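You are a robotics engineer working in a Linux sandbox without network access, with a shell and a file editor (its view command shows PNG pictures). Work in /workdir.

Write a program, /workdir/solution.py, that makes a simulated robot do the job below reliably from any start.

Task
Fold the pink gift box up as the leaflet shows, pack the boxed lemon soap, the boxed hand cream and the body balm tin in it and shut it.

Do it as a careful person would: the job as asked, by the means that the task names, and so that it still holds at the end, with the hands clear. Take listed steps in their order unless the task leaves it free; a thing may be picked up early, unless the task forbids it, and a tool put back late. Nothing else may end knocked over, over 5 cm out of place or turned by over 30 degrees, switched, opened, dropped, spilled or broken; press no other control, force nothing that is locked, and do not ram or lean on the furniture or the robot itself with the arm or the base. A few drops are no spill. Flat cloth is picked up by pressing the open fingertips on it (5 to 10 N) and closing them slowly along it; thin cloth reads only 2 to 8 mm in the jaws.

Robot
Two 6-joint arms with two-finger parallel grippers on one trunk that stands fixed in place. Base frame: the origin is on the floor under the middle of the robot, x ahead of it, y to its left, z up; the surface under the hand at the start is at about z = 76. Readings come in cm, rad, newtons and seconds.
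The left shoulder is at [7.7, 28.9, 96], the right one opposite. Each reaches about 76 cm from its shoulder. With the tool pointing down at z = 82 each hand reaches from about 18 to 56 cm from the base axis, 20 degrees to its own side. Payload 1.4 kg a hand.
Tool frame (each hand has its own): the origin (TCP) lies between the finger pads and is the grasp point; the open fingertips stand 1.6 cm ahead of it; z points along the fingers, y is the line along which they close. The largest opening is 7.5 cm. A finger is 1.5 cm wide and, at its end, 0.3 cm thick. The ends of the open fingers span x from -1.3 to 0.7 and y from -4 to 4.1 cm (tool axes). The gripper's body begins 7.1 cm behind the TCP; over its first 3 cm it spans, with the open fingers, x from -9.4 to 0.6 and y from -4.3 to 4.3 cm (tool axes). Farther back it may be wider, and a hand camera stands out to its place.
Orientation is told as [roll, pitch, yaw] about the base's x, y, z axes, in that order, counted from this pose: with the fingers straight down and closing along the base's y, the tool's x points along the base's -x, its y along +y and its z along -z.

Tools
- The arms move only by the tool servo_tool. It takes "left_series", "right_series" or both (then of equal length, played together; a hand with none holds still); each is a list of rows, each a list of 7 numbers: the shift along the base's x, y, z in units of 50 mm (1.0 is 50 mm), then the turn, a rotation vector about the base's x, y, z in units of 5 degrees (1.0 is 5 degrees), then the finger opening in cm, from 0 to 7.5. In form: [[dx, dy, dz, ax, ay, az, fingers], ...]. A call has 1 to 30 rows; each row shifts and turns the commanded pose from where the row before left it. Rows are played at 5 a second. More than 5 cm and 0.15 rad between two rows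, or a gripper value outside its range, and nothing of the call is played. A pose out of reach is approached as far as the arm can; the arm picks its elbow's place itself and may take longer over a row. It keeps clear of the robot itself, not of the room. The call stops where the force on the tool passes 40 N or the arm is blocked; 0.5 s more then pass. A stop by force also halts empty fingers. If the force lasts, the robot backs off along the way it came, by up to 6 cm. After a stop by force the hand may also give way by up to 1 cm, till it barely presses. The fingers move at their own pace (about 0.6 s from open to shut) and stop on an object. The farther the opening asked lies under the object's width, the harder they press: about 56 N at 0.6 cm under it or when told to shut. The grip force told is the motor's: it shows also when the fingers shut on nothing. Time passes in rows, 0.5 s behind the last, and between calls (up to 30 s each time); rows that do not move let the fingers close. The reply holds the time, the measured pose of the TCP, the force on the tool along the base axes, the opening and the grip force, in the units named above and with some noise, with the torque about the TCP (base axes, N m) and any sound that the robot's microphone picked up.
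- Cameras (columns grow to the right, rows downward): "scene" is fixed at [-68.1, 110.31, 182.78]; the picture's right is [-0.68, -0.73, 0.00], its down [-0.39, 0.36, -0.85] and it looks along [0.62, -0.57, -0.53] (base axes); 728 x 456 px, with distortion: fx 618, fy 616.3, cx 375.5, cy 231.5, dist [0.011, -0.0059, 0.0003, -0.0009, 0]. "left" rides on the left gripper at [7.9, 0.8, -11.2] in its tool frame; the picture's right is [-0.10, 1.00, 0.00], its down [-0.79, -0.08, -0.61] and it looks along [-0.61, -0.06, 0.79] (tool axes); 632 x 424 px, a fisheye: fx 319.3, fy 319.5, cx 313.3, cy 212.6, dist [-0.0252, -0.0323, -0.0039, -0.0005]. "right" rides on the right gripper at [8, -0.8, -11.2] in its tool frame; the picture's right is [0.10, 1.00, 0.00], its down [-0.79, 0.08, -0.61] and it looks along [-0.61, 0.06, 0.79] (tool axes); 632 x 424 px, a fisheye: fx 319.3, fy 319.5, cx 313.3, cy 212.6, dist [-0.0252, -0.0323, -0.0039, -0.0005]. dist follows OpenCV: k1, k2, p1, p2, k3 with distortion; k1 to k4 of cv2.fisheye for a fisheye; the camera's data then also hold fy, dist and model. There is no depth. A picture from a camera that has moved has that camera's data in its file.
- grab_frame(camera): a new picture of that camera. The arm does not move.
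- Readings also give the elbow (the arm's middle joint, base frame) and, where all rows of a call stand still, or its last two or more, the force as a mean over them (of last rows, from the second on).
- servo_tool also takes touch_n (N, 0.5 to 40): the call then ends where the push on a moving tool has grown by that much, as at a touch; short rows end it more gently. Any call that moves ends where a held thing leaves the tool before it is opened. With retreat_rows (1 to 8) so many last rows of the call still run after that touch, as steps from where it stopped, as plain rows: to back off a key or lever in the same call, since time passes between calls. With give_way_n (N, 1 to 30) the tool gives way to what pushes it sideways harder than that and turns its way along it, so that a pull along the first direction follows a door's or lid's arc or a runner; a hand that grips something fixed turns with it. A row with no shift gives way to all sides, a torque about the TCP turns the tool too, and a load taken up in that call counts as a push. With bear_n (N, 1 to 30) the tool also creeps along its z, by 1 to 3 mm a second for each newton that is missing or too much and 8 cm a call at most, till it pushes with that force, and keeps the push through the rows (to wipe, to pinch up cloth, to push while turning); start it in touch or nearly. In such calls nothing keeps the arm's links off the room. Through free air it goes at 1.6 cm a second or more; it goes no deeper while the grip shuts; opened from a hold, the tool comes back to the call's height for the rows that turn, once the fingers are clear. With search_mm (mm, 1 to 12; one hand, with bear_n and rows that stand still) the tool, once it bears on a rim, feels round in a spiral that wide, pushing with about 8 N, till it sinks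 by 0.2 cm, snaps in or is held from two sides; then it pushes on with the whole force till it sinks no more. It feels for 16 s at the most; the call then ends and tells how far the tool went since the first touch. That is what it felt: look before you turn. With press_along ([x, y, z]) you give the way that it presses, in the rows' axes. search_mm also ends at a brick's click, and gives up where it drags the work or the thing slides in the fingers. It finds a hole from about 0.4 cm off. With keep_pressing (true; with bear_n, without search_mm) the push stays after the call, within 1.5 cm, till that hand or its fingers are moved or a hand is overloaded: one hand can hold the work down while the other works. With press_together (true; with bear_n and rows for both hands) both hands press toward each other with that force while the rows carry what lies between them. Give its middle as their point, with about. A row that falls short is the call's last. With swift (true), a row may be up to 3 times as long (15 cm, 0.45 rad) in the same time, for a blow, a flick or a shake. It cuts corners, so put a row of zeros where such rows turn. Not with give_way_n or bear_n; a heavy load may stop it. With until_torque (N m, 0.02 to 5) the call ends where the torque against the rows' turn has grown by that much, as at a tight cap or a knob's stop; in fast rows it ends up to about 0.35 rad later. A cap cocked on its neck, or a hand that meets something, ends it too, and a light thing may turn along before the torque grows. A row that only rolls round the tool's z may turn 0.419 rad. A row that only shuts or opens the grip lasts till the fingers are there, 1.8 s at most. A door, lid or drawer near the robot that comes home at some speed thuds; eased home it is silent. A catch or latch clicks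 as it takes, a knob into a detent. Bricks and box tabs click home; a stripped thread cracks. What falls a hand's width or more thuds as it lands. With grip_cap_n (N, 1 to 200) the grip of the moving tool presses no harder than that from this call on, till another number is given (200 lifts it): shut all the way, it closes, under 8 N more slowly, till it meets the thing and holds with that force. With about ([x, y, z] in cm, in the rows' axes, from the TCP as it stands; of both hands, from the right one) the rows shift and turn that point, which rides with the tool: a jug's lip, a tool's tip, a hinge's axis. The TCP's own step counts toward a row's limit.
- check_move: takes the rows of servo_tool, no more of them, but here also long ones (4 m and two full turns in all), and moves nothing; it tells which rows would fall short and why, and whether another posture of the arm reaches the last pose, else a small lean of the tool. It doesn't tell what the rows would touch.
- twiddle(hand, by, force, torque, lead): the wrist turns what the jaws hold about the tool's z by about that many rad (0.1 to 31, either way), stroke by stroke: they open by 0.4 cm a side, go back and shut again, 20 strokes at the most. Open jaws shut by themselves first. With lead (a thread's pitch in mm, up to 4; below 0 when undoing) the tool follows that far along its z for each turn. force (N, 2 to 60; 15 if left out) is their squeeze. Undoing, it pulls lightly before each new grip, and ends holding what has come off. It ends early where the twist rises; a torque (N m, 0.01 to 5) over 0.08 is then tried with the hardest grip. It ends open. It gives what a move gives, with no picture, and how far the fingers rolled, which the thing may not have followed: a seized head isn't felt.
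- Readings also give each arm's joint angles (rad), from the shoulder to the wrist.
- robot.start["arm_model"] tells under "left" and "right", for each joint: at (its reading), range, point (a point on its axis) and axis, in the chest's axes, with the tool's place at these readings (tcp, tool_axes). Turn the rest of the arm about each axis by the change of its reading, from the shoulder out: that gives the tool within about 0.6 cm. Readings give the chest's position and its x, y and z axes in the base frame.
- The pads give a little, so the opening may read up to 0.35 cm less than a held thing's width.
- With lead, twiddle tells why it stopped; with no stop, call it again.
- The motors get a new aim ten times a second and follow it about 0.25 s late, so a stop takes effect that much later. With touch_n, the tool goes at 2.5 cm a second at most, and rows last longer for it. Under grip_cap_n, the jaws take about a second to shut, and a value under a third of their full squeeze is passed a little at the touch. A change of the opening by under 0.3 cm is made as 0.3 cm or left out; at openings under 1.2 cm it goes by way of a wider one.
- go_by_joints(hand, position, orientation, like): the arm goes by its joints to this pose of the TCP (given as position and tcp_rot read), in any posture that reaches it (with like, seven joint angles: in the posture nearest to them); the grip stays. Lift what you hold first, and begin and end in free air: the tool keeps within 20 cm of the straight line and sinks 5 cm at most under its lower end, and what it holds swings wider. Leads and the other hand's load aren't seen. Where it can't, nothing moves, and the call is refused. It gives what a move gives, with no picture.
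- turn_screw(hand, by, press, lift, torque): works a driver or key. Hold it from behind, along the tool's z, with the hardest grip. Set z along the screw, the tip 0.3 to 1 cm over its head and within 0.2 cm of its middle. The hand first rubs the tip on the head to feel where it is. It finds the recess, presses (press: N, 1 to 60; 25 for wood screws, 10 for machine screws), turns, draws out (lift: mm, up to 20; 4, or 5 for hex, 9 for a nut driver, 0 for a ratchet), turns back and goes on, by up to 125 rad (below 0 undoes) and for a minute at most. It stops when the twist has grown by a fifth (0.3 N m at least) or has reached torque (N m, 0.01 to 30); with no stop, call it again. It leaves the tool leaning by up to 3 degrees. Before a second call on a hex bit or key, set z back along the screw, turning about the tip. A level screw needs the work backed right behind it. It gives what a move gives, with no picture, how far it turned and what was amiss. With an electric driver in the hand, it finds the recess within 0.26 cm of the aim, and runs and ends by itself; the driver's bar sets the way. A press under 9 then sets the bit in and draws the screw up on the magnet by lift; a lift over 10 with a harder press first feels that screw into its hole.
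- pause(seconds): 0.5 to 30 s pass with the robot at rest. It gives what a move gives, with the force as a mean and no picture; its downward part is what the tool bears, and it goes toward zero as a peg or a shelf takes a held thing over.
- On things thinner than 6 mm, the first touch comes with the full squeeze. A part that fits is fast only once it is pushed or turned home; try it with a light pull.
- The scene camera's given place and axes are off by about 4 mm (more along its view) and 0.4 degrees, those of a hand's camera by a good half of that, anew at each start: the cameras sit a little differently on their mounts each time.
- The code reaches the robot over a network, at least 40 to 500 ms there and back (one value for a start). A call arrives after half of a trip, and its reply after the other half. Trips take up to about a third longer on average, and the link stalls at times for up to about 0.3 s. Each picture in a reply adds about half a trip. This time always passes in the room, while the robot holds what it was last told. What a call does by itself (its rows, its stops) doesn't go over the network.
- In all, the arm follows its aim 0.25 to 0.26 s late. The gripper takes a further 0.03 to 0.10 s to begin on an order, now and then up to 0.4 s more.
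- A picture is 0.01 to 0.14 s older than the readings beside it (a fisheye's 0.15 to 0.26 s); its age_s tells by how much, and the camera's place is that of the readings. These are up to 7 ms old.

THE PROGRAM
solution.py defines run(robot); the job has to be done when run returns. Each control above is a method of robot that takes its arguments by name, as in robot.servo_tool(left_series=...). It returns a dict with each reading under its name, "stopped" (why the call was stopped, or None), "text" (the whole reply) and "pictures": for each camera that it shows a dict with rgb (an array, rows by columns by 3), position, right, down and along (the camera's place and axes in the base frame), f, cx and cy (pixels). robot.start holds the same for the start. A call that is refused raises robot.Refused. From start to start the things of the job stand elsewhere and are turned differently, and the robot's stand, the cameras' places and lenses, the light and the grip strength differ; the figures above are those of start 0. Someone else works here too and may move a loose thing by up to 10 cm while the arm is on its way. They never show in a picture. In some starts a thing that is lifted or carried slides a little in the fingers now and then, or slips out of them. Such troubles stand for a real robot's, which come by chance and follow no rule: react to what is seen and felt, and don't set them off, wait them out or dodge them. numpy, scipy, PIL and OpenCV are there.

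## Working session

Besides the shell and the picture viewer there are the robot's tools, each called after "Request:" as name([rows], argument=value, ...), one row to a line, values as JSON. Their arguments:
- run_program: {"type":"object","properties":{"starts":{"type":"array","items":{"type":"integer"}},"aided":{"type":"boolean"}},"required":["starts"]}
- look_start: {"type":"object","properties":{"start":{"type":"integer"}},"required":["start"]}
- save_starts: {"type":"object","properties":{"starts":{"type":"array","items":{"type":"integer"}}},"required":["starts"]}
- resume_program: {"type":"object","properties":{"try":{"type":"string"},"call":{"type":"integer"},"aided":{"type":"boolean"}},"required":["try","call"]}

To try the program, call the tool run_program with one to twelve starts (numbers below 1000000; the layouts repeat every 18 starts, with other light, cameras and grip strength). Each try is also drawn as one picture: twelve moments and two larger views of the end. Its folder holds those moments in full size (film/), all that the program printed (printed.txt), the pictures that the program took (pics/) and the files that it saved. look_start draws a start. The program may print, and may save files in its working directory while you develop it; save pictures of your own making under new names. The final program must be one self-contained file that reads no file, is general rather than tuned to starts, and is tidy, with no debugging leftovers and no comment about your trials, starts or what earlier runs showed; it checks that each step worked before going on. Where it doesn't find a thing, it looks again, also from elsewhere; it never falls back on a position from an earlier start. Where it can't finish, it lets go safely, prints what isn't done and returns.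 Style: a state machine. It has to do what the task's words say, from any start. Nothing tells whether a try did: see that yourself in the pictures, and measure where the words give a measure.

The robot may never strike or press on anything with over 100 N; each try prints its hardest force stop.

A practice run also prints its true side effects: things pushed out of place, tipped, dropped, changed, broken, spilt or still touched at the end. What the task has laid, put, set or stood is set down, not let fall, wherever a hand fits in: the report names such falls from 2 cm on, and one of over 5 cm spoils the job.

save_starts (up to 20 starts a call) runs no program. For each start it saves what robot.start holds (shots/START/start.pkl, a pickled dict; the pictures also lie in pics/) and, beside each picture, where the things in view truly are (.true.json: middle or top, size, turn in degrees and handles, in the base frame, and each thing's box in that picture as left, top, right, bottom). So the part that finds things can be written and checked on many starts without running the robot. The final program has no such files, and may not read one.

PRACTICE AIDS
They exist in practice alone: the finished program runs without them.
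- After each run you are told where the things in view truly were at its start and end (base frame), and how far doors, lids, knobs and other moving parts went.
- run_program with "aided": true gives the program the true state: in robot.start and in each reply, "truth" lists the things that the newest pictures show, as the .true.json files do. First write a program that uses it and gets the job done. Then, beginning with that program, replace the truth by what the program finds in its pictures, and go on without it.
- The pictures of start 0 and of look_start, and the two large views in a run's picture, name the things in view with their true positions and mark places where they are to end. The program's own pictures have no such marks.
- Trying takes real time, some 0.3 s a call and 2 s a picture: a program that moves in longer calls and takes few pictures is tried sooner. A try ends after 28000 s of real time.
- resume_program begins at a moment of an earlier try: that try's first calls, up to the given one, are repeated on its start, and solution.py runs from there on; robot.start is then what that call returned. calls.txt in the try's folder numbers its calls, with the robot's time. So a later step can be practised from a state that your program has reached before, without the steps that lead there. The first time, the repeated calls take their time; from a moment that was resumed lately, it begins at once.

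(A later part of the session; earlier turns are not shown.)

Request:
resume_program(try="060_start5", call=337, aided=true)

```text
start 5: the program ran to its end; ended at 921 s after 79 calls; force stops 2, the hardest at 40 N; side effects: gb box is still touched; picture: runs/065_start5/film.png
truly, at the start (base frame, cm): pink gift box middle [35.7, -5.3, 76.1], turned -178.0 degrees; boxed lemon soap middle [58.9, 0.0, 78.3], turned -98.0 degrees; pink gift box inside top [35.7, -5.4, 76.3], turned -178.0 degrees; boxed hand cream middle [56.5, -13.8, 78.3], turned -98.0 degrees; body balm tin middle [54.4, -26.2, 78.2], turned -100.0 degrees; pink gift box right front ear middle [23.5, 5.5, 76.1], turned to -0.0 degrees (shut 90.0, open 0.0); pink gift box back wall middle [36.2, -16.5, 76.1], turned to -0.0 degrees (shut 90.0, open 0.0); pink gift box lid middle [36.6, -27.2, 76.1], turned to 0.0 degrees (shut 90.0, open 0.0); pink gift box front wall middle [35.2, 6.0, 76.1], turned to -0.0 degrees (shut 90.0, open 0.0); pink gift box wall top middle [35.1, 8.8, 76.1], turned to -0.0 degrees (shut 90.0, open 0.0); pink gift box right side middle [24.0, -5.8, 76.1], turned to 0.0 degrees (shut 90.0, open 0.0); pink gift box right lid wing middle [26.0, -28.0, 76.1], turned to 0.0 degrees (shut 90.0, open 0.0); pink gift box right back ear middle [24.5, -16.9, 76.1], turned to 0.0 degrees (shut 90.0, open 0.0); pink gift box inner wall middle [35.0, 11.7, 76.1], turned to -0.0 degrees (shut 90.0, open 0.0); pink gift box left lid wing middle [47.3, -27.0, 76.1], turned to 0.0 degrees (shut 90.0, open 0.0); pink gift box left back ear middle [47.9, -15.9, 76.1], turned to 0.0 degrees (shut 90.0, open 0.0)
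truly, at the end (base frame, cm): pink gift box middle [32.7, -9.6, 76.1], turned -178.0 degrees; boxed lemon soap middle [58.9, 0.0, 78.3], turned -98.0 degrees; pink gift box inside top [32.7, -9.8, 76.3], turned -178.0 degrees; boxed hand cream middle [56.5, -13.8, 78.3], turned -98.0 degrees; body balm tin middle [54.4, -26.2, 78.2], turned -100.0 degrees; pink gift box wall top middle [32.4, -1.3, 81.3], turned to 76.4 degrees (shut 90.0, open 0.0); pink gift box back wall middle [33.0, -20.8, 76.2], turned to 0.3 degrees (shut 90.0, open 0.0); pink gift box right back ear middle [26.6, -18.3, 78.7], turned to 87.0 degrees (shut 90.0, open 0.0); pink gift box left back ear middle [39.3, -17.9, 78.7], turned to 86.4 degrees (shut 90.0, open 0.0); pink gift box inner wall middle [32.4, -1.6, 78.9], turned to 102.6 degrees (shut 90.0, open 0.0); pink gift box front wall middle [32.4, -0.9, 78.7], turned to 89.6 degrees (shut 90.0, open 0.0); pink gift box right front ear middle [26.1, -1.5, 78.7], turned to 89.6 degrees (shut 90.0, open 0.0); pink gift box left side middle [41.8, -9.3, 78.7], turned to 89.2 degrees (shut 90.0, open 0.0); pink gift box right side middle [23.5, -9.9, 78.7], turned to 89.1 degrees (shut 90.0, open 0.0); pink gift box left front ear middle [38.6, -1.0, 78.7], turned to 89.6 degrees (shut 90.0, open 0.0); pink gift box lid middle [33.4, -31.5, 76.2], turned to -0.3 degrees (shut 90.0, open 0.0)
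truly, parts that move: pink gift box right front ear turns from 90 (shut) to 0 (open) degrees: -0 at the start, -31 to 150.9 on the way, 89.6 at the end; pink gift box back wall turns from 90 (shut) to 0 (open) degrees: -0 at the start, -1.6 to 1.3 on the way, 0.3 at the end; pink gift box lid turns from 90 (shut) to 0 (open) degrees: 0 at the start, -0.5 to 0.5 on the way, -0.3 at the end; pink gift box front wall turns from 90 (shut) to 0 (open) degrees: -0 at the start, -1.8 to 90.6 on the way, 89.6 at the end; pink gift box wall top turns from 90 (shut) to 0 (open) degrees: -0 at the start, -0 to 85.3 on the way, 76.4 at the end; pink gift box right side turns from 90 (shut) to 0 (open) degrees: 0 at the start, 0 to 147.6 on the way, 89.1 at the end; pink gift box right lid wing turns from 90 (shut) to 0 (open) degrees: 0 at the start, 0 to 0.2 on the way, 0.2 at the end; pink gift box right back ear turns from 90 (shut) to 0 (open) degrees: 0 at the start, -30.9 to 150.2 on the way, 87 at the end
```

```bash
cd /workdir; cut -c1-135 runs/065_start5/log.txt
```

```text
> loosen_front @337 t754
  338 r [ -0.8 -27.9  20.3] lead [-0.2  0.2  0.7] z [-0.04 -0.  ] F [ 0  0 -1] g3.0 fw-0 wt2 iw0 Nfe88 Ffe86 [ 33.4 -10.    0. ]
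  339 l [-3.2 17.2  5.8] lead [ 0.7 -0.9  0.1] z [ 0.02 -0.  ] F [1 0 0] g7.5 fw-0 wt0 iw0 Nfe88 Ffe86 [ 32.7 -10.1   1. ]
  look@340 l 139/181 s24 e[ 0.  -0.3 -0.3] Ffe91/86
  341 l [-2.3 16.1  1.2] lead [ 0.4 -0.7 -0.2] z [-0.   -0.04] F [1 0 0] g7.5 fw-0 wt0 iw0 Nfe88 Ffe86 [ 32.7 -10.1   1. ]
  342 l [-2.5 16.1  1.1] lead [ 0.4 -0.6 -0.2] z [-0.   -0.04] F [0 0 0] g7.5 fw-0 wt0 iw0 Nfe88 Ffe86 [ 32.7 -10.1   1. ]
  343 l [-2.9 16.7  0.2] lead [ 0.1  0.5 -1.2] z [ 0.01 -0.02] F [2 1 9] g7.5 fw-0 wt0 iw0 Nfe88 Ffe86 [ 32.7 -10.1   1. ]
  344 l [-3.2 16.7  0.1] lead [-1.2  4.6 -4.1] z [ 0.02 -0.04] F [ 1 -1 26] g7.5 fw-0 wt1 iw0 Nfe88 Ffe86 [ 32.7 -10.1   1. ]
  345 l [-3.1 16.4  0.1] lead [-1.2  5.  -4.1] z [ 0.02 -0.04] F [ 2 -1 26] g6.4 fw-0 wt1 iw0 Nfe87 Ffe86 [32.7 -9.9  1. ]
  346 l [-3.  16.1  1. ] lead [-0.3  2.7 -4.7] z [0.04 0.22] F [ 1  0 26] g6.2 fw-0 wt10 iw9 Nfe87 Ffe86 [32.7 -9.9  1. ]
  347 l [-2.9 15.9  1.7] lead [ 0.8 -0.5 -6.3] z [0.04 0.42] F [ 0  0 26] g6.0 fw-0 wt19 iw15 Nfe87 Ffe86 [32.7 -9.9  1. ]
  349 l [-3.8 17.4  7.3] lead [ 0.9 -1.1  0.7] z [0.   0.46] F [ 0  1 -1] g7.5 fw-0 wt5 iw-2 Nfe87 Ffe86 [32.7 -9.9  1. ]
  look@350 l 79/104 s0 e[-0.2 -0.2 -0.4] wt-0/5 iw5/-2 Ffe91/86
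  = wt5 iw-2 Fs89 Ffe86 Fbe87? Ns87 Nfe87 Nbe87? [32.7 -9.9  1. ]
> loosen_front @350 t788
  351 l [-3.3 17.1  5.3] lead [ 0.8 -0.8  0.6] z [0.01 0.02] F [ 1 -2 -1] g7.5 fw-0 wt5 iw-2 Nfe87 Ffe86 [32.7 -9.9  1. ]
  look@352 l 159/196 s2 e[-0.2 -0.2 -0.2] wt-0/5 iw5/-2 Ffe91/86
  353 l [-2.2 15.9  1.7] lead [ 0.5 -0.4 -0.1] z [ 0.02 -0.05] F [0 0 1] g7.5 fw-0 wt5 iw-2 Nfe87 Ffe86 [32.7 -9.9  1. ]
  354 l [-2.5 16.4  1. ] lead [ 0.5 -0.5 -0.1] z [-0.   -0.04] F [-2  0  1] g7.5 fw-0 wt5 iw-2 Nfe87 Ffe86 [32.7 -9.9  1. ]
  355 l [-2.9 16.8  0.2] lead [ 0.2  0.5 -1.2] z [ 0.01 -0.02] F [2 0 9] g7.5 fw-0 wt5 iw-2 Nfe87 Ffe86 [32.7 -9.9  1. ]
  356 l [-3.3 16.8  0.1] lead [-1.1  4.6 -4. ] z [ 0.01 -0.04] F [ 2  0 26] g7.5 fw-0 wt5 iw-2 Nfe87 Ffe86 [32.7 -9.9  1. ]
  357 l [-3.1 16.4  0. ] lead [-1.2  5.  -4. ] z [ 0.02 -0.04] F [ 0 -1 25] g6.1 fw-0 wt5 iw-2 Nfe87 Ffe86 [32.7 -9.6  1. ]
  358 l [-3.1 16.3  1. ] lead [-0.1  2.5 -4.6] z [0.03 0.22] F [ 0 -1 26] g5.8 fw-0 wt14 iw7 Nfe87 Ffe86 [32.7 -9.6  1. ]
  359 l [-3.  16.2  1.6] lead [ 0.9 -0.8 -6.2] z [0.04 0.43] F [ 1 -1 25] g5.5 fw-0 wt22 iw13 Nfe87 Ffe86 [32.7 -9.7  1. ]
  361 l [-3.8 17.5  7.1] lead [ 0.8 -1.1  0.8] z [0.01 0.47] F [ 0 -1 -1] g7.5 fw-0 wt7 iw-1 Nfe87 Ffe86 [32.7 -9.6  2. ]
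  look@362 l 78/100 s1 e[-0.4 -0.3 -1.1] wt-0/7 iw6/-1 Ffe91/86
  = wt7 iw-1 Fs89 Ffe86 Fbe87? Ns87 Nfe87 Nbe87? [32.7 -9.6  2. ]
> prefold_front @362 t818
  363 l [-8.5 31.8 19.7] lead [ 0.7 -0.7  0.3] z [0.01 0.04] F [ 1 -1  0] g7.5 fw-0 wt7 iw-1 Nfe87 Ffe86? [32.7 -9.6  2. ]
  364 r [ 0.2 -4.2  9.6] lead [-0.2  0.7  0.4] z [0.   0.54] F [1 0 0] g0.0 fw-0 wt7 iw-1? Nfe87 Ffe86 [32.7 -9.6  2. ]
  look@365 r 130/150 s3 e[-0.3 -0.2 -0.8] wt-0/7 Ffe91/86
  366 r [ 0.2 -4.4  0.6] lead [-4.6 -2.9 -3.5] z [0.01 0.53] F [-2 -2 26] g0.0 fw0 wt7 iw-1? Nfe87 Ffe86 [32.7 -9.6  2. ]
  367 l [-3.6 20.2  5.9] lead [ 0.6 -0.6  0.1] z [ 0.02 -0.54] F [1 0 0] g3.5 fw0 wt7 iw-1 Nfe87 Ffe86 [32.7 -9.6  2. ]
  look@368 l 184/213 s5 e[-0.3 -0.2 -0.7] wt-0/7 iw6/-1 Ffe91/86
  369 l [-3.2 19.3  1.2] lead [ 0.7 -0.8  0.2] z [-0.   -0.57] F [-1  0  1] g3.5 fw0 wt7 iw-1 Nfe87 Ffe86 [32.7 -9.6  2. ]
  370 l [-3.2 19.1  1.2] lead [ 0.9 -0.9  0.4] z [-0.   -0.57] F [-1  1  0] g3.5 fw0 wt7 iw-1 Nfe87 Ffe86 [32.7 -9.6  2. ]
  371 l [-3.1 19.   1.4] lead [ 1.  -0.9  0.5] z [-0.01 -0.58] F [-1  1  0] g3.5 fw0 wt7 iw-1 Nfe87 Ffe86 [32.7 -9.6  2. ]
  372 l [-3.6 17.5  1.4] lead [ 1.  -1.5  0.7] z [ 0.01 -0.57] F [0 3 0] g3.5 fw1 wt8 iw0 Nfe87 Ffe86 [32.7 -9.6  2. ]
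  373 l [-3.9 14.3  6.3] lead [ 1.2 -2.6  1.8] z [ 0.   -0.53] F [2 5 0] g3.5 fw19 wt26 iw12 Nfe87 Ffe86 [32.7 -9.6  2. ]
  374 l [-3.7 14.9  6. ] lead [ 1.1 -1.5  1. ] z [ 0.01 -0.53] F [0 1 0] g0.2 fw32 wt20 iw7 Nfe87 Ffe86 [32.7 -9.6  2. ]
  375 l [-3.7 14.9  6. ] lead [ 1.1 -1.6  1. ] z [ 0.01 -0.53] F [0 1 0] g0.2 fw32 wt20 iw7 Nfe87 Ffe86 [32.7 -9.6  2. ]
  376 l [-3.9 13.   3.2] lead [ 1.7 -0.9 -3.9] z [-0.    0.39] F [ 0 -1 15] g0.2 fw-0 wt13 iw100 Nfe87 Ffe86 [32.7 -9.6  2. ]
  378 l [-3.8 10.8  7.7] lead [ 1.  -2.7  0.1] z [-0.    0.39] F [-2  6 -1] g0.2 fw52 wt12 iw49 Nfe87 Ffe86 [32.7 -9.6  2. ]
  380 l [-3.7 13.6  5.5] lead [ 0.7 -0.4  0.5] z [0.   0.08] F [ 3 -2  1] g0.2 fw21 wt12 iw63 Nfe87 Ffe86 [32.7 -9.6  2. ]
  381 l [-3.8 13.9  5.4] lead [ 0.9 -0.7  0.6] z [0.   0.09] F [1 0 0] g5.0 fw20 wt11 iw58 Nfe87 Ffe86 [32.7 -9.6  2. ]
  382 l [-3.8 13.9 10.4] lead [ 0.8 -0.7  0.6] z [ 0.   -0.13] F [ 2 -3  0] g5.0 fw20 wt11 iw58 Nfe87 Ffe86 [32.7 -9.6  2. ]
  look@383 l 230/280 s5 e[-0.3 -0.2 -0.6] wt16/11 iw53/58 Ffe90/86
  = fw20 wt11 iw58 Fs89 Ffe86 Fbe86 Ns87 Nfe87 Nbe87 [32.7 -9.6  2. ]
> roll_front @383 t870
  384 l [-3.3 14.4  9.9] lead [ 0.8 -0.8  0.7] z [ 0.   -0.38] F [1 0 0] g7.5 fw20 wt11 iw58 Nfe87 Ffe86 [32.7 -9.6  2. ]
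  look@385 l 261/309 s2 e[-0.3 -0.2 -0.6] wt15/11 iw54/58
  386 l [-3.1 14.3  6.5] lead [ 0.6 -0.6  0. ] z [ 0.02 -0.64] F [-1 -1  2] g7.5 fw20 wt11 iw58 Nfe87 Ffe86 [32.7 -9.6  2. ]
  387 l [-2.5 12.4  3.3] lead [ 0.6 -0.6  0.2] z [ 0.   -0.74] F [-1  0  2] g7.5 fw20 wt11 iw58 Nfe87 Ffe86 [32.7 -9.6  2. ]
  388 l [-2.7 12.4  3.4] lead [ 0.7 -0.7  0.4] z [-0.01 -0.74] F [ 0  0 -1] g7.5 fw20 wt11 iw58 Nfe87 Ffe86 [32.7 -9.6  2. ]
  389 l [-3.3 11.3  3.1] lead [ 0.8 -0.8  0.5] z [-0.   -0.73] F [2 0 0] g7.5 fw20 wt11 iw58 Nfe87 Ffe86 [32.7 -9.6  2. ]
  390 l [-3.4  8.2  7. ] lead [ 1.4 -2.1  2.2] z [-0.   -0.81] F [-1  4  1] g7.5 fw66 wt11 iw58 Nfe87 Ffe88 [32.7 -9.6  2. ]
  391 l [-2.9  7.2  7.2] lead [ 1.7 -2.   1.7] z [-0.01 -0.81] F [-2  4  2] g7.5 fw80 wt11 iw58 Nfe88 Ffe89 [32.7 -9.6  2. ]
  392 l [-2.4  6.9  6.9] lead [ 1.6 -2.   1.6] z [ 0.01 -0.81] F [-1  3  0] g7.5 fw83 wt11 iw58 Nfe89 Ffe89 [32.7 -9.6  2. ]
  393 l [-2.4  6.7  6.9] lead [ 1.4 -1.9  1.4] z [ 0.   -0.81] F [-2  4  0] g7.5 fw86 wt11 iw58 Nfe89 Ffe89 [32.7 -9.6  2. ]
  394 l [-2.9  7.4  6.1] lead [ 0.8 -1.4  1.4] z [ 0.01 -0.8 ] F [ 1  2 -1] g4.7 fw87 wt11 iw58 Nfe89 Ffe89 [32.7 -9.6  2. ]
  395 l [-3.1  7.6  5.7] lead [ 1.  -1.3  0.9] z [ 0.01 -0.78] F [ 0  2 -1] g4.7 fw82 wt12 iw60 Nfe89 Ffe89 [32.7 -9.6  2. ]
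  396 l [-3.1  7.6  5. ] lead [ 0.8 -0.7  0.1] z [ 0.01 -0.69] F [1 0 0] g4.4 fw82 wt15 iw74 Nfe89 Ffe89 [32.7 -9.6  2. ]
  397 l [-3.1  7.7  4.6] lead [ 0.6 -0.2 -0.5] z [ 0.01 -0.6 ] F [1 1 2] g4.1 fw80 wt18 iw86 Nfe88 Ffe89 [32.7 -9.6  2. ]
  398 l [-3.1  7.9  4.3] lead [ 0.3  0.1 -1. ] z [ 0.02 -0.48] F [-1  1  3] g3.8 fw79 wt20 iw96 Nfe88 Ffe89 [32.7 -9.6  2. ]
  399 l [-3.1  7.8  4. ] lead [ 0.2  0.5 -1.2] z [ 0.02 -0.37] F [0 2 3] g3.8 fw82 wt21 iw101 Nfe89 Ffe89 [32.7 -9.6  2. ]
  400 l [-3.2  7.4  4. ] lead [ 0.5 -0.1 -0.8] z [ 0.02 -0.25] F [1 1 4] g3.3 fw83 wt21 iw104 Nfe89 Ffe89 [32.7 -9.6  2. ]
  401 l [-3.2  7.4  3.9] lead [ 0.9 -1.  -0.4] z [ 0.01 -0.12] F [-2  2  2] g3.0 fw86 wt20 iw112 Nfe89 Ffe89 [32.7 -9.6  2. ]
  402 l [-3.2  7.3  3.7] lead [ 1.1 -1.7 -0.1] z [ 0.01 -0.02] F [1 3 3] g2.5 fw90 wt21 iw118 Nfe90 Ffe90 [32.7 -9.6  2. ]
  403 l [-3.2  7.7  3.7] lead [ 1.5 -3.   0.1] z [ 0.02 -0.01] F [1 1 4] g1.8 fw90 wt21 iw129 Nfe90 Ffe90 [32.7 -9.6  2. ]
  404 l [-3.2  7.8  3.7] lead [ 1.7 -3.9  0.4] z [ 0.01 -0.03] F [0 3 3] g1.6 fw90 wt24 iw130 Nfe90 Ffe90 [32.7 -9.6  2. ]
  405 l [-3.2  8.   3.7] lead [ 1.2 -1.5 -1.9] z [ 0.01 -0.02] F [-1  4  9] g1.1 fw91 wt39 iw128 Nfe90 Ffe90 [32.7 -9.6  2. ]
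  406 l [-3.2  8.   3.7] lead [ 1.2 -1.5 -1.9] z [ 0.01 -0.02] F [-2  4  9] g1.0 fw91 wt44 iw127 Nfe90 Ffe90 [32.7 -9.6  2. ]
> click_front @406 t906
  407 l [-3.2  8.   3.7] lead [ 1.2 -1.5 -1.9] z [ 0.01 -0.02] F [-2  4  8] g1.1 fw90 wt46 iw125 Nfe90 Ffe90 [32.7 -9.6  2. ]
  408 l [-3.4  7.9  3.7] lead [-3.7  0.8  0. ] z [-0.32 -0.03] F [6 1 3] g1.0 fw90 wt48 iw124 Nfe90 Ffe90 [32.7 -9.6  2. ]
  409 l [-3.5  8.   3.7] lead [-2.2  0.7 -2.4] z [-0.34 -0.03] F [ 4  2 10] g1.0 fw90 wt48 iw124 Nfe90 Ffe90 [32.7 -9.6  2. ]
  410 l [-3.9  7.9  3.2] lead [-2.2  1.2 -3.7] z [-0.37 -0.04] F [ 6  0 14] g1.0 fw90 wt52 iw123 Nfe90 Ffe90 [32.7 -9.6  2. ]
  411 l [-4.4  8.   2. ] lead [-2.1  1.8 -4.5] z [-0.39 -0.04] F [ 5  0 17] g1.0 fw90 wt57 iw121 Nfe90 Ffe90 [32.7 -9.6  2. ]
  412 l [-4.5  8.   1.7] lead [-2.5  2.6 -6.2] z [-0.39 -0.03] F [ 2  1 26] g0.9 fw90 wt67 iw113 Nfe90 Ffe90 [32.7 -9.6  2. ]
  TEXT 413 heard: click, click
  413 l [-4.5  9.   1.4] lead [-2.6  1.6 -5.9] z [-0.37  0.01] F [ 1  3 24] g2.9 fw90 wt85 iw95 Nfe90 Ffe90 [32.7 -9.6  2. ]
  414 l [-6.3  9.   7.3] lead [ 0.8 -0.7  0.7] z [-0.17  0.03] F [ 1 -1  0] g3.0 fw90 wt76 iw103 Nfe90 Ffe90 [32.7 -9.6  2. ]
  415 l [-1.   9.6  9.3] lead [ 1.  -0.7  0.7] z [-0.   -0.13] F [-1  0  0] g3.0 fw90 wt76 iw103 Nfe90 Ffe90 [32.7 -9.6  2. ]
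  look@416 l 159/170 s1 e[-0.1 -0.2 -0.3] 
  = fw90 wt76 iw103 Fs89 Ffe90 Fbe86 Ns89 Nfe90 Nbe87 [32.7 -9.6  2. ]
  = fw90 wt76 iw103 Fs89 Ffe90 Fbe86 Ns89 Nfe90 Nbe87 [32.7 -9.6  2. ]
END FRONT_WALL calls 416 sim 921 real 146 fw90 wt76 iw103 Fs89 Ffe90 Fbe86 Ns89 Nfe90 Nbe87
```

```bash
cd /workdir; cat src/c_vision.py
```

```text
# ---------------------------------------------------------------- pictures

def camera_pose(picture):
    a, _, b = np.linalg.svd(np.array([picture['right'], picture['down'], picture['along']]).T)
    return np.array(picture['position'], float), a @ b


def white_balance(picture):
    """Channel gains that make the light, colourless surfaces of a picture grey."""
    rgb = cv2.blur(picture['rgb'], (5, 5)).reshape(-1, 3) + 1.
    grey = rgb[(np.ptp(rgb, axis=1) < .2 * rgb.max(1)) & (rgb.min(1) > 70) & (rgb.max(1) < 245)]
    return 1 / np.median(grey / grey.mean(1, keepdims=True), axis=0) if len(grey) > 500 else np.ones(3)


def ramp(value, low, high):
    return np.clip((value - low) / (high - low), 0, 1)


class View:
    """A picture with its camera's pose, its colour channels and what the robot hides of it."""

    def __init__(self, camera, picture, gains, hiding, locate=None):
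        self.camera, self.picture, self.hiding, self.locate = camera, picture, hiding, locate
        self.position, self.axes = camera_pose(picture)
        self.rgb = picture['rgb'].astype(np.float32) * gains.astype(np.float32)
        self.light = self.rgb.sum(2) + 15
        self.red = self.rgb[..., 0] - self.rgb[..., 1]
        blue = cv2.GaussianBlur(self.rgb[..., 2] - self.rgb[..., 1], (0, 0), 1) / self.light
        self.pink = ramp(self.red / self.light, .035, .075) * ramp(blue, -.05, -.02)
        self.clear = np.zeros(self.light.shape, np.uint8)
        self.clear[3:-3, 3:-3] = 1

    def place(self, state):
        if self.locate:
            self.position, self.axes = self.locate(state[PART[self.camera]])

    def pose_slopes(self, state):
        """How the camera shifts and turns with each of its errors."""
        errors = state[PART[self.camera]]
        poses = [self.locate(errors + step) for step in 1e-4 * np.eye(len(errors))]
        return np.array([np.r_[p - self.position, rotvec(R @ self.axes.T)] for p, R in poses]).T / 1e-4

    def blank_out(self, tip, R, opening):
        """Leave out the fisheye's dark corners and the hand that carries it."""
        rows, columns = np.indices(self.clear.shape)
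        self.clear[np.hypot(columns - self.picture['cx'], rows - self.picture['cy']) > .98 * self.picture['f']] = 0
        finger = ([(-.54, 0, 0), (.67, 0, 0), (.67, .27, 0), (-2.8, 0, -3), (.9, .66, -3)],
                  [(-2.8, 0, -3), (.9, 0, -3), (.9, .66, -3), (-9, 0, -6.5), (1, 2, -6.5), (1, 0, -8), (1, 2, -8)])
        parts = [(np.array(p) + opening / 2 * V) * [1, s, 1] for p in finger for s in (-1, 1)]
        parts.append(np.array([(x, y, z) for x in (-9, .7) for y in (-4.8, 0, 4.8) for z in (-7.5, -14)]))
        mask = np.zeros_like(self.clear)
        for part in parts:
            cv2.fillConvexPoly(mask, cv2.convexHull(self.project(part @ R.T + tip).astype(np.int32)), 1)
        self.clear[cv2.dilate(mask, np.ones((11, 11), np.uint8)) > 0] = 0

    def project(self, points):
        return project(self.picture, (points - self.position) @ self.axes)

    def floor_point(self, pixel, height):
        """The point at this height that shows at a pixel."""
        x, y = (pixel - [self.picture['cx'], self.picture['cy']]) / self.picture['f']
        ray = self.axes @ vec(x, y, np.hypot(x, y) / np.tan(np.hypot(x, y) + 1e-9) if self.locate else 1)
        return self.position + ray * (height - self.position[2]) / min(ray[2], -.05)

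    def slope(self, points, normals):
        """How fast each point's picture moves along its normal as the point moves along x, y, z."""
        at = self.project(points)
        return np.stack([((self.project(points + .01 * d) - at) * normals).sum(1) * 100 for d in np.eye(3)], 1)

    def sees(self, points):
        """Whether points are in the picture, with no part of the robot before them."""
        rays = points - self.position
        seen = (read(self.clear, self.project(points), 0) > 0) & (unit(rays) @ self.axes[:, 2] > .4)
        near, far = (np.sort((PLATE - self.position)[:, None] / (rays + 1e-9), axis=0)[k] for k in (0, 1))
        seen &= np.maximum(near.max(1), 0) > np.minimum(far.min(1), 1)
        for ball in self.hiding:
            middle = ball[:3] - self.position
            along = np.clip(rays @ middle / (rays ** 2).sum(1), 0, 1)
            seen &= norm(along[:, None] * rays - middle, axis=1) > ball[3]
        return seen


def project(picture, points):
    """Pixels of points given in the camera's axes."""
    k, (x, y, z) = picture['dist'], np.moveaxis(points, -1, 0)
    if picture['model'] == 'fisheye':
        r = np.maximum(np.hypot(x, y), 1e-9)
        angle = np.arctan2(r, z)
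        t = np.minimum(angle, 1.25) ** 2
        gain = angle * (1 + t * (k[0] + t * (k[1] + t * (k[2] + t * k[3])))) / r
        x, y = x * gain, y * gain
    else:
        x, y = x / np.maximum(z, 1e-3), y / np.maximum(z, 1e-3)
        t = np.minimum(x * x + y * y, 2)
        gain = 1 + t * (k[0] + t * (k[1] + t * k[4]))
        x, y = (x * gain + 2 * k[2] * x * y + k[3] * (t + 2 * x * x),
                y * gain + 2 * k[3] * x * y + k[2] * (t + 2 * y * y))
    return np.stack([picture['cx'] + picture['f'] * x, picture['cy'] + picture['fy'] * y], -1)


def read(channel, pixels, order=1):
    return map_coordinates(channel, [pixels[..., 1], pixels[..., 0]], order=order)


def search(views, points, weights, around, spans):
    """The x, y and turn within these spans at which a thing's points (z from the table) are the pinkest."""
    reach = np.ceil(np.abs(points[:, :2]).max() * 1.42 + max(spans[:2]))
    across = np.arange(-reach, reach + 1)
    levels, level = np.unique(np.round(points[:, 2]), return_inverse=True)
    space = np.stack(np.meshgrid(across + around[0], across + around[1], levels + TABLE, indexing='ij'), -1)
    cells = space.reshape(-1, 3)
    votes = sum((2 * read(v.pink, v.project(cells)) - 1) * v.sees(cells) for v in views).reshape(space.shape[:3])
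    shifts = np.array(list(itertools.product(*(range(-int(s), int(s) + 1) for s in spans[:2]))))
    found = []
    for angle in around[2] + np.arange(-spans[2], spans[2] + .01, rad(3)):
        at = np.round((points @ rz(angle).T)[:, :2] + reach).astype(int) + shifts[:, None]
        scores = votes[at[..., 0], at[..., 1], level] @ weights
        found.append((scores.max() / np.abs(weights).sum(), *(around[:2] + shifts[scores.argmax()]), angle))
    score, *pose = max(found)
    return np.array(pose), score


def window_means(profiles, start, stop):
    """Means of each profile from start to stop (in samples, one pair a profile), about every sample."""
    sums = np.c_[np.zeros(len(profiles)), np.cumsum(profiles, 1)]
    at = np.arange(profiles.shape[1])[None]
    a, b = (np.clip(at + np.reshape(k, (-1, 1)), 0, profiles.shape[1]) + np.zeros((len(profiles), 1), int)
            for k in (start, np.add(stop, 1)))
    return (np.take_along_axis(sums, b, 1) - np.take_along_axis(sums, a, 1)) / np.maximum(b - a, 1)


def centroid_near(weights, offsets, best, reach):
    weights = np.maximum(weights, 0) * (np.abs(offsets - offsets[best][:, None]) <= reach)
    return (weights * offsets).sum(1) / (weights.sum(1) + 1e-9)


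def find_edges(view, pixels, normals, ranges, strips, lined):
    """Shift along each normal to where the pink ends or, if lined, to the grey strip of a cut edge."""
    offsets = np.arange(-np.ceil(ranges.max()) - 9, np.ceil(ranges.max()) + 9.1, .5)
    spots = pixels[:, None] + offsets[:, None] * normals[:, None]
    pink, red, light = read(view.pink, spots), read(view.red, spots), read(view.light, spots)
    half = np.clip(np.round(strips).astype(int), 1, 8)
    before, after = window_means(pink, -10, -2), window_means(pink, 2, 10)
    step = (before - after) * (window_means(light, 2 * half + 2, 2 * half + 8) > .6 * window_means(light, -10, -2))
    tint = red / (light + 1)
    flanks = np.minimum(window_means(tint, -half - 6, -half - 2), window_means(tint, half + 2, half + 6))
    groove = (flanks - window_means(tint, -half, half)) / np.maximum(flanks, .08) * (flanks > .065)
    score = np.where(lined[:, None], groove * 2.5, step)
    score *= (window_means(read(view.clear, spots, 0), -10, 10) > .99) & (np.abs(offsets) <= ranges[:, None])
    best = (np.minimum(score, 1.2) * (1 - .25 * (offsets / ranges[:, None]) ** 2)).argmax(1)
    rows = np.arange(len(best))
    shift = np.where(lined, centroid_near(flanks[rows, best][:, None] - tint, offsets, best, half[:, None] / 2 + 1),
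                     centroid_near(-np.gradient(red, axis=1), offsets, best, 2.5))
    return shift, score[rows, best] > .6


class Edges:
    """The rims of the card that a view should show: as an outline, or as a cut edge before more card."""

    def __init__(self, view, box):
        R, t = frames = box.frames()
        panel, cut = BLANK.rim_panel, BLANK.rim_cut
        point = np.einsum('nij,nj->ni', R[panel], BLANK.rim) + t[panel]
        out, face = np.einsum('nij,nj->ni', R[panel], BLANK.rim_out), R[panel, :, 2]
        along, ray, distance = np.cross(face, out), unit(point - view.position), norm(point - view.position, axis=1)
        across = np.cross(along, ray)
        fine = norm(across, axis=1) > .3
        across = unit(across) * np.where((across * out).sum(1) < 0, -1, 1)[:, None]
        pixel = distance / view.picture['f']
        strip = np.abs((face * across).sum(1)) * 2 * HALF_CARD / pixel * cut * ((out * ray).sum(1) < 0)
        hits = first_hits(frames, view.position, point)
        hits[np.arange(len(point)), panel] = np.inf
        bare = hits.min(1) > 1 - np.where(cut, .05, .35) / distance
        depth = [first_hits(frames, view.position, point + ((k + np.sign(k) * strip / 2) * pixel)[:, None] * across).min(1)
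                 for k in (-5, 3, 7)]
        card = np.isfinite(depth)
        lined = card[0] & card[1] & (strip > 1) & (depth[1] > 1 + .8 / distance)
        keep = fine & bare & (lined | card[0] & ~card[1] & ~card[2]) & view.sees(point)
        shift = np.where(cut[:, None], -np.sign((face * ray).sum(1))[:, None] * face, across)
        self.point = point = (point + HALF_CARD * shift * ~lined[:, None])[keep]
        self.strip, self.lined, self.carried = strip[keep], lined[keep], BLANK.carried[panel[keep]]
        self.pixel = view.project(point)
        tangent, outward = (view.project(point + .02 * way[keep]) - self.pixel for way in (along, across))
        self.normal = unit(tangent[:, ::-1] * [1, -1] + 1e-12)
        self.normal *= np.sign((self.normal * outward).sum(1))[:, None]
        pivots = np.einsum('pij,pj->pi', R, BLANK.crease) + t
        swing = np.cross(np.einsum('pij,pj->pi', R, BLANK.axis), point[:, None] - pivots)
        swing[:, 0] = np.cross(-box.axes[:, 0], point - box.world(FRONT_EDGE))
        self.motion = np.concatenate([np.broadcast_to([U, V], (len(point), 2, 3)), np.cross(UP, point - box.place)[:, None],
                                      swing * self.carried[..., None]], 1)

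    def slopes(self, view, state):
        """How far each edge moves in the picture with each number of the belief."""
        slope, J = view.slope(self.point, self.normal), np.zeros((len(self.point), len(state)))
        J[:, :BOX_SIZE] = np.einsum('nkj,nj->nk', self.motion, slope)
        J[:, PART[view.camera]] = np.c_[-slope, np.cross(slope, self.point - view.position)] @ view.pose_slopes(state)
        return J


EDGE_NOISE = 1.5


class Fit:
    """A belief brought up to date with the edges that one view shows."""

    def __init__(self, view, prior):
        self.belief = belief = copy.deepcopy(prior)
        self.found = self.expected = np.zeros(len(BLANK.names))
        stiffness = np.linalg.inv(prior.cov)
        for scale in (1, 1, .6, .35, .2, .1, 0, 0):
            view.place(belief.state)
            edges = Edges(view, belief.box)
            if len(edges.point) < 15:
                break
            J = edges.slopes(view, belief.state)
            ranges = np.clip(2 * np.sqrt(np.abs((J @ (scale ** 2 * prior.cov + belief.cov) * J).sum(1))), 3, 45)
            shift, found = find_edges(view, edges.pixel, edges.normal, ranges, edges.strip, edges.lined)
            step = np.zeros(len(stiffness))
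            for width in (1, .5, .25, .15, .1):
                weight = found / (1 + ((shift - J @ step) / np.maximum(width * ranges, .8)) ** 2) ** 2 / EDGE_NOISE ** 2
                information = (J.T * weight) @ J + stiffness
                step = np.linalg.solve(information, (J.T * weight) @ shift - stiffness @ (belief.state - prior.state))
            belief.state, belief.cov = belief.state + step, np.linalg.inv(information)
            good = found & (np.abs(shift - J @ step) < 1.5)
            self.found, self.expected = good @ edges.carried, edges.carried.sum(0)
        self.surprise = (belief.state - prior.state) @ stiffness @ (belief.state - prior.state)
        self.share = self.found[0] / max(self.expected[0], 1)
        self.score = self.found[0] - .7 * (self.expected[0] - self.found[0]) - self.surprise / 2
        self.sound = self.found[0] >= 20 and self.share > .55 and self.surprise < 60


def fit_seat(pictures, seat):
    """The error of a hand camera's seat and its covariance, from the edges of the open fingers."""
    points, tangents, outs = [], [], []
    for mirror in (vec(1, 1, 1), vec(1, -1, 1)):
        for a, b, out, spots in (((.667, 4.02, -.13), (.854, 4.41, -3.16), V, np.linspace(.1, 1, 10)),
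                                 ((-.544, 3.75, -.13), (-2.78, 3.75, -3.16), -U, np.linspace(.08, 1, 10)),
                                 ((.667, 3.75, -.13), (.667, 4.02, -.13), UP, (.35, .5, .65)),
                                 ((.667, 3.75, -.13), (-.544, 3.75, -.13), UP, (.3, .5, .7))):
            a, b = mirror * a, mirror * b
            points += [a + t * (b - a) for t in spots]
            tangents, outs = tangents + [unit(b - a)] * len(spots), outs + [mirror * out] * len(spots)
    points, error, spread = np.array(points), np.zeros(6), ARM_SPREAD[SEAT]
    greys = [picture['rgb'].astype(np.float32).mean(2) for picture in pictures]

    def pixels(error, shift=ZERO):
        return project(pictures[0], (points + shift - seat[0] - error[:3]) @ turn(error[3:]) @ seat[1])

    for reach in (20, 14, 9, 6, 4, 4):
        at, offsets = pixels(error), np.arange(-reach, reach + .01, .25)
        normal = unit((pixels(error, .05 * np.array(tangents)) - at)[:, ::-1] * [1, -1])
        normal *= np.sign(((pixels(error, .05 * np.array(outs)) - at) * normal).sum(1))[:, None]
        profile = np.mean([read(grey, at[:, None] + offsets[:, None] * normal[:, None]) for grey in greys], 0)
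        rise = np.maximum(profile[:, 4:] - profile[:, :-4], 0) ** 2
        seen = at + centroid_near(rise, offsets[2:-2], rise.argmax(1), 1.5)[:, None] * normal
        fit = least_squares(lambda e: np.r_[((pixels(e) - seen) * normal).sum(1) / .3, e / spread], error,
                            loss='soft_l1', x_scale=spread)
        error = fit.x
    return error, np.linalg.inv(fit.jac.T @ fit.jac)
```

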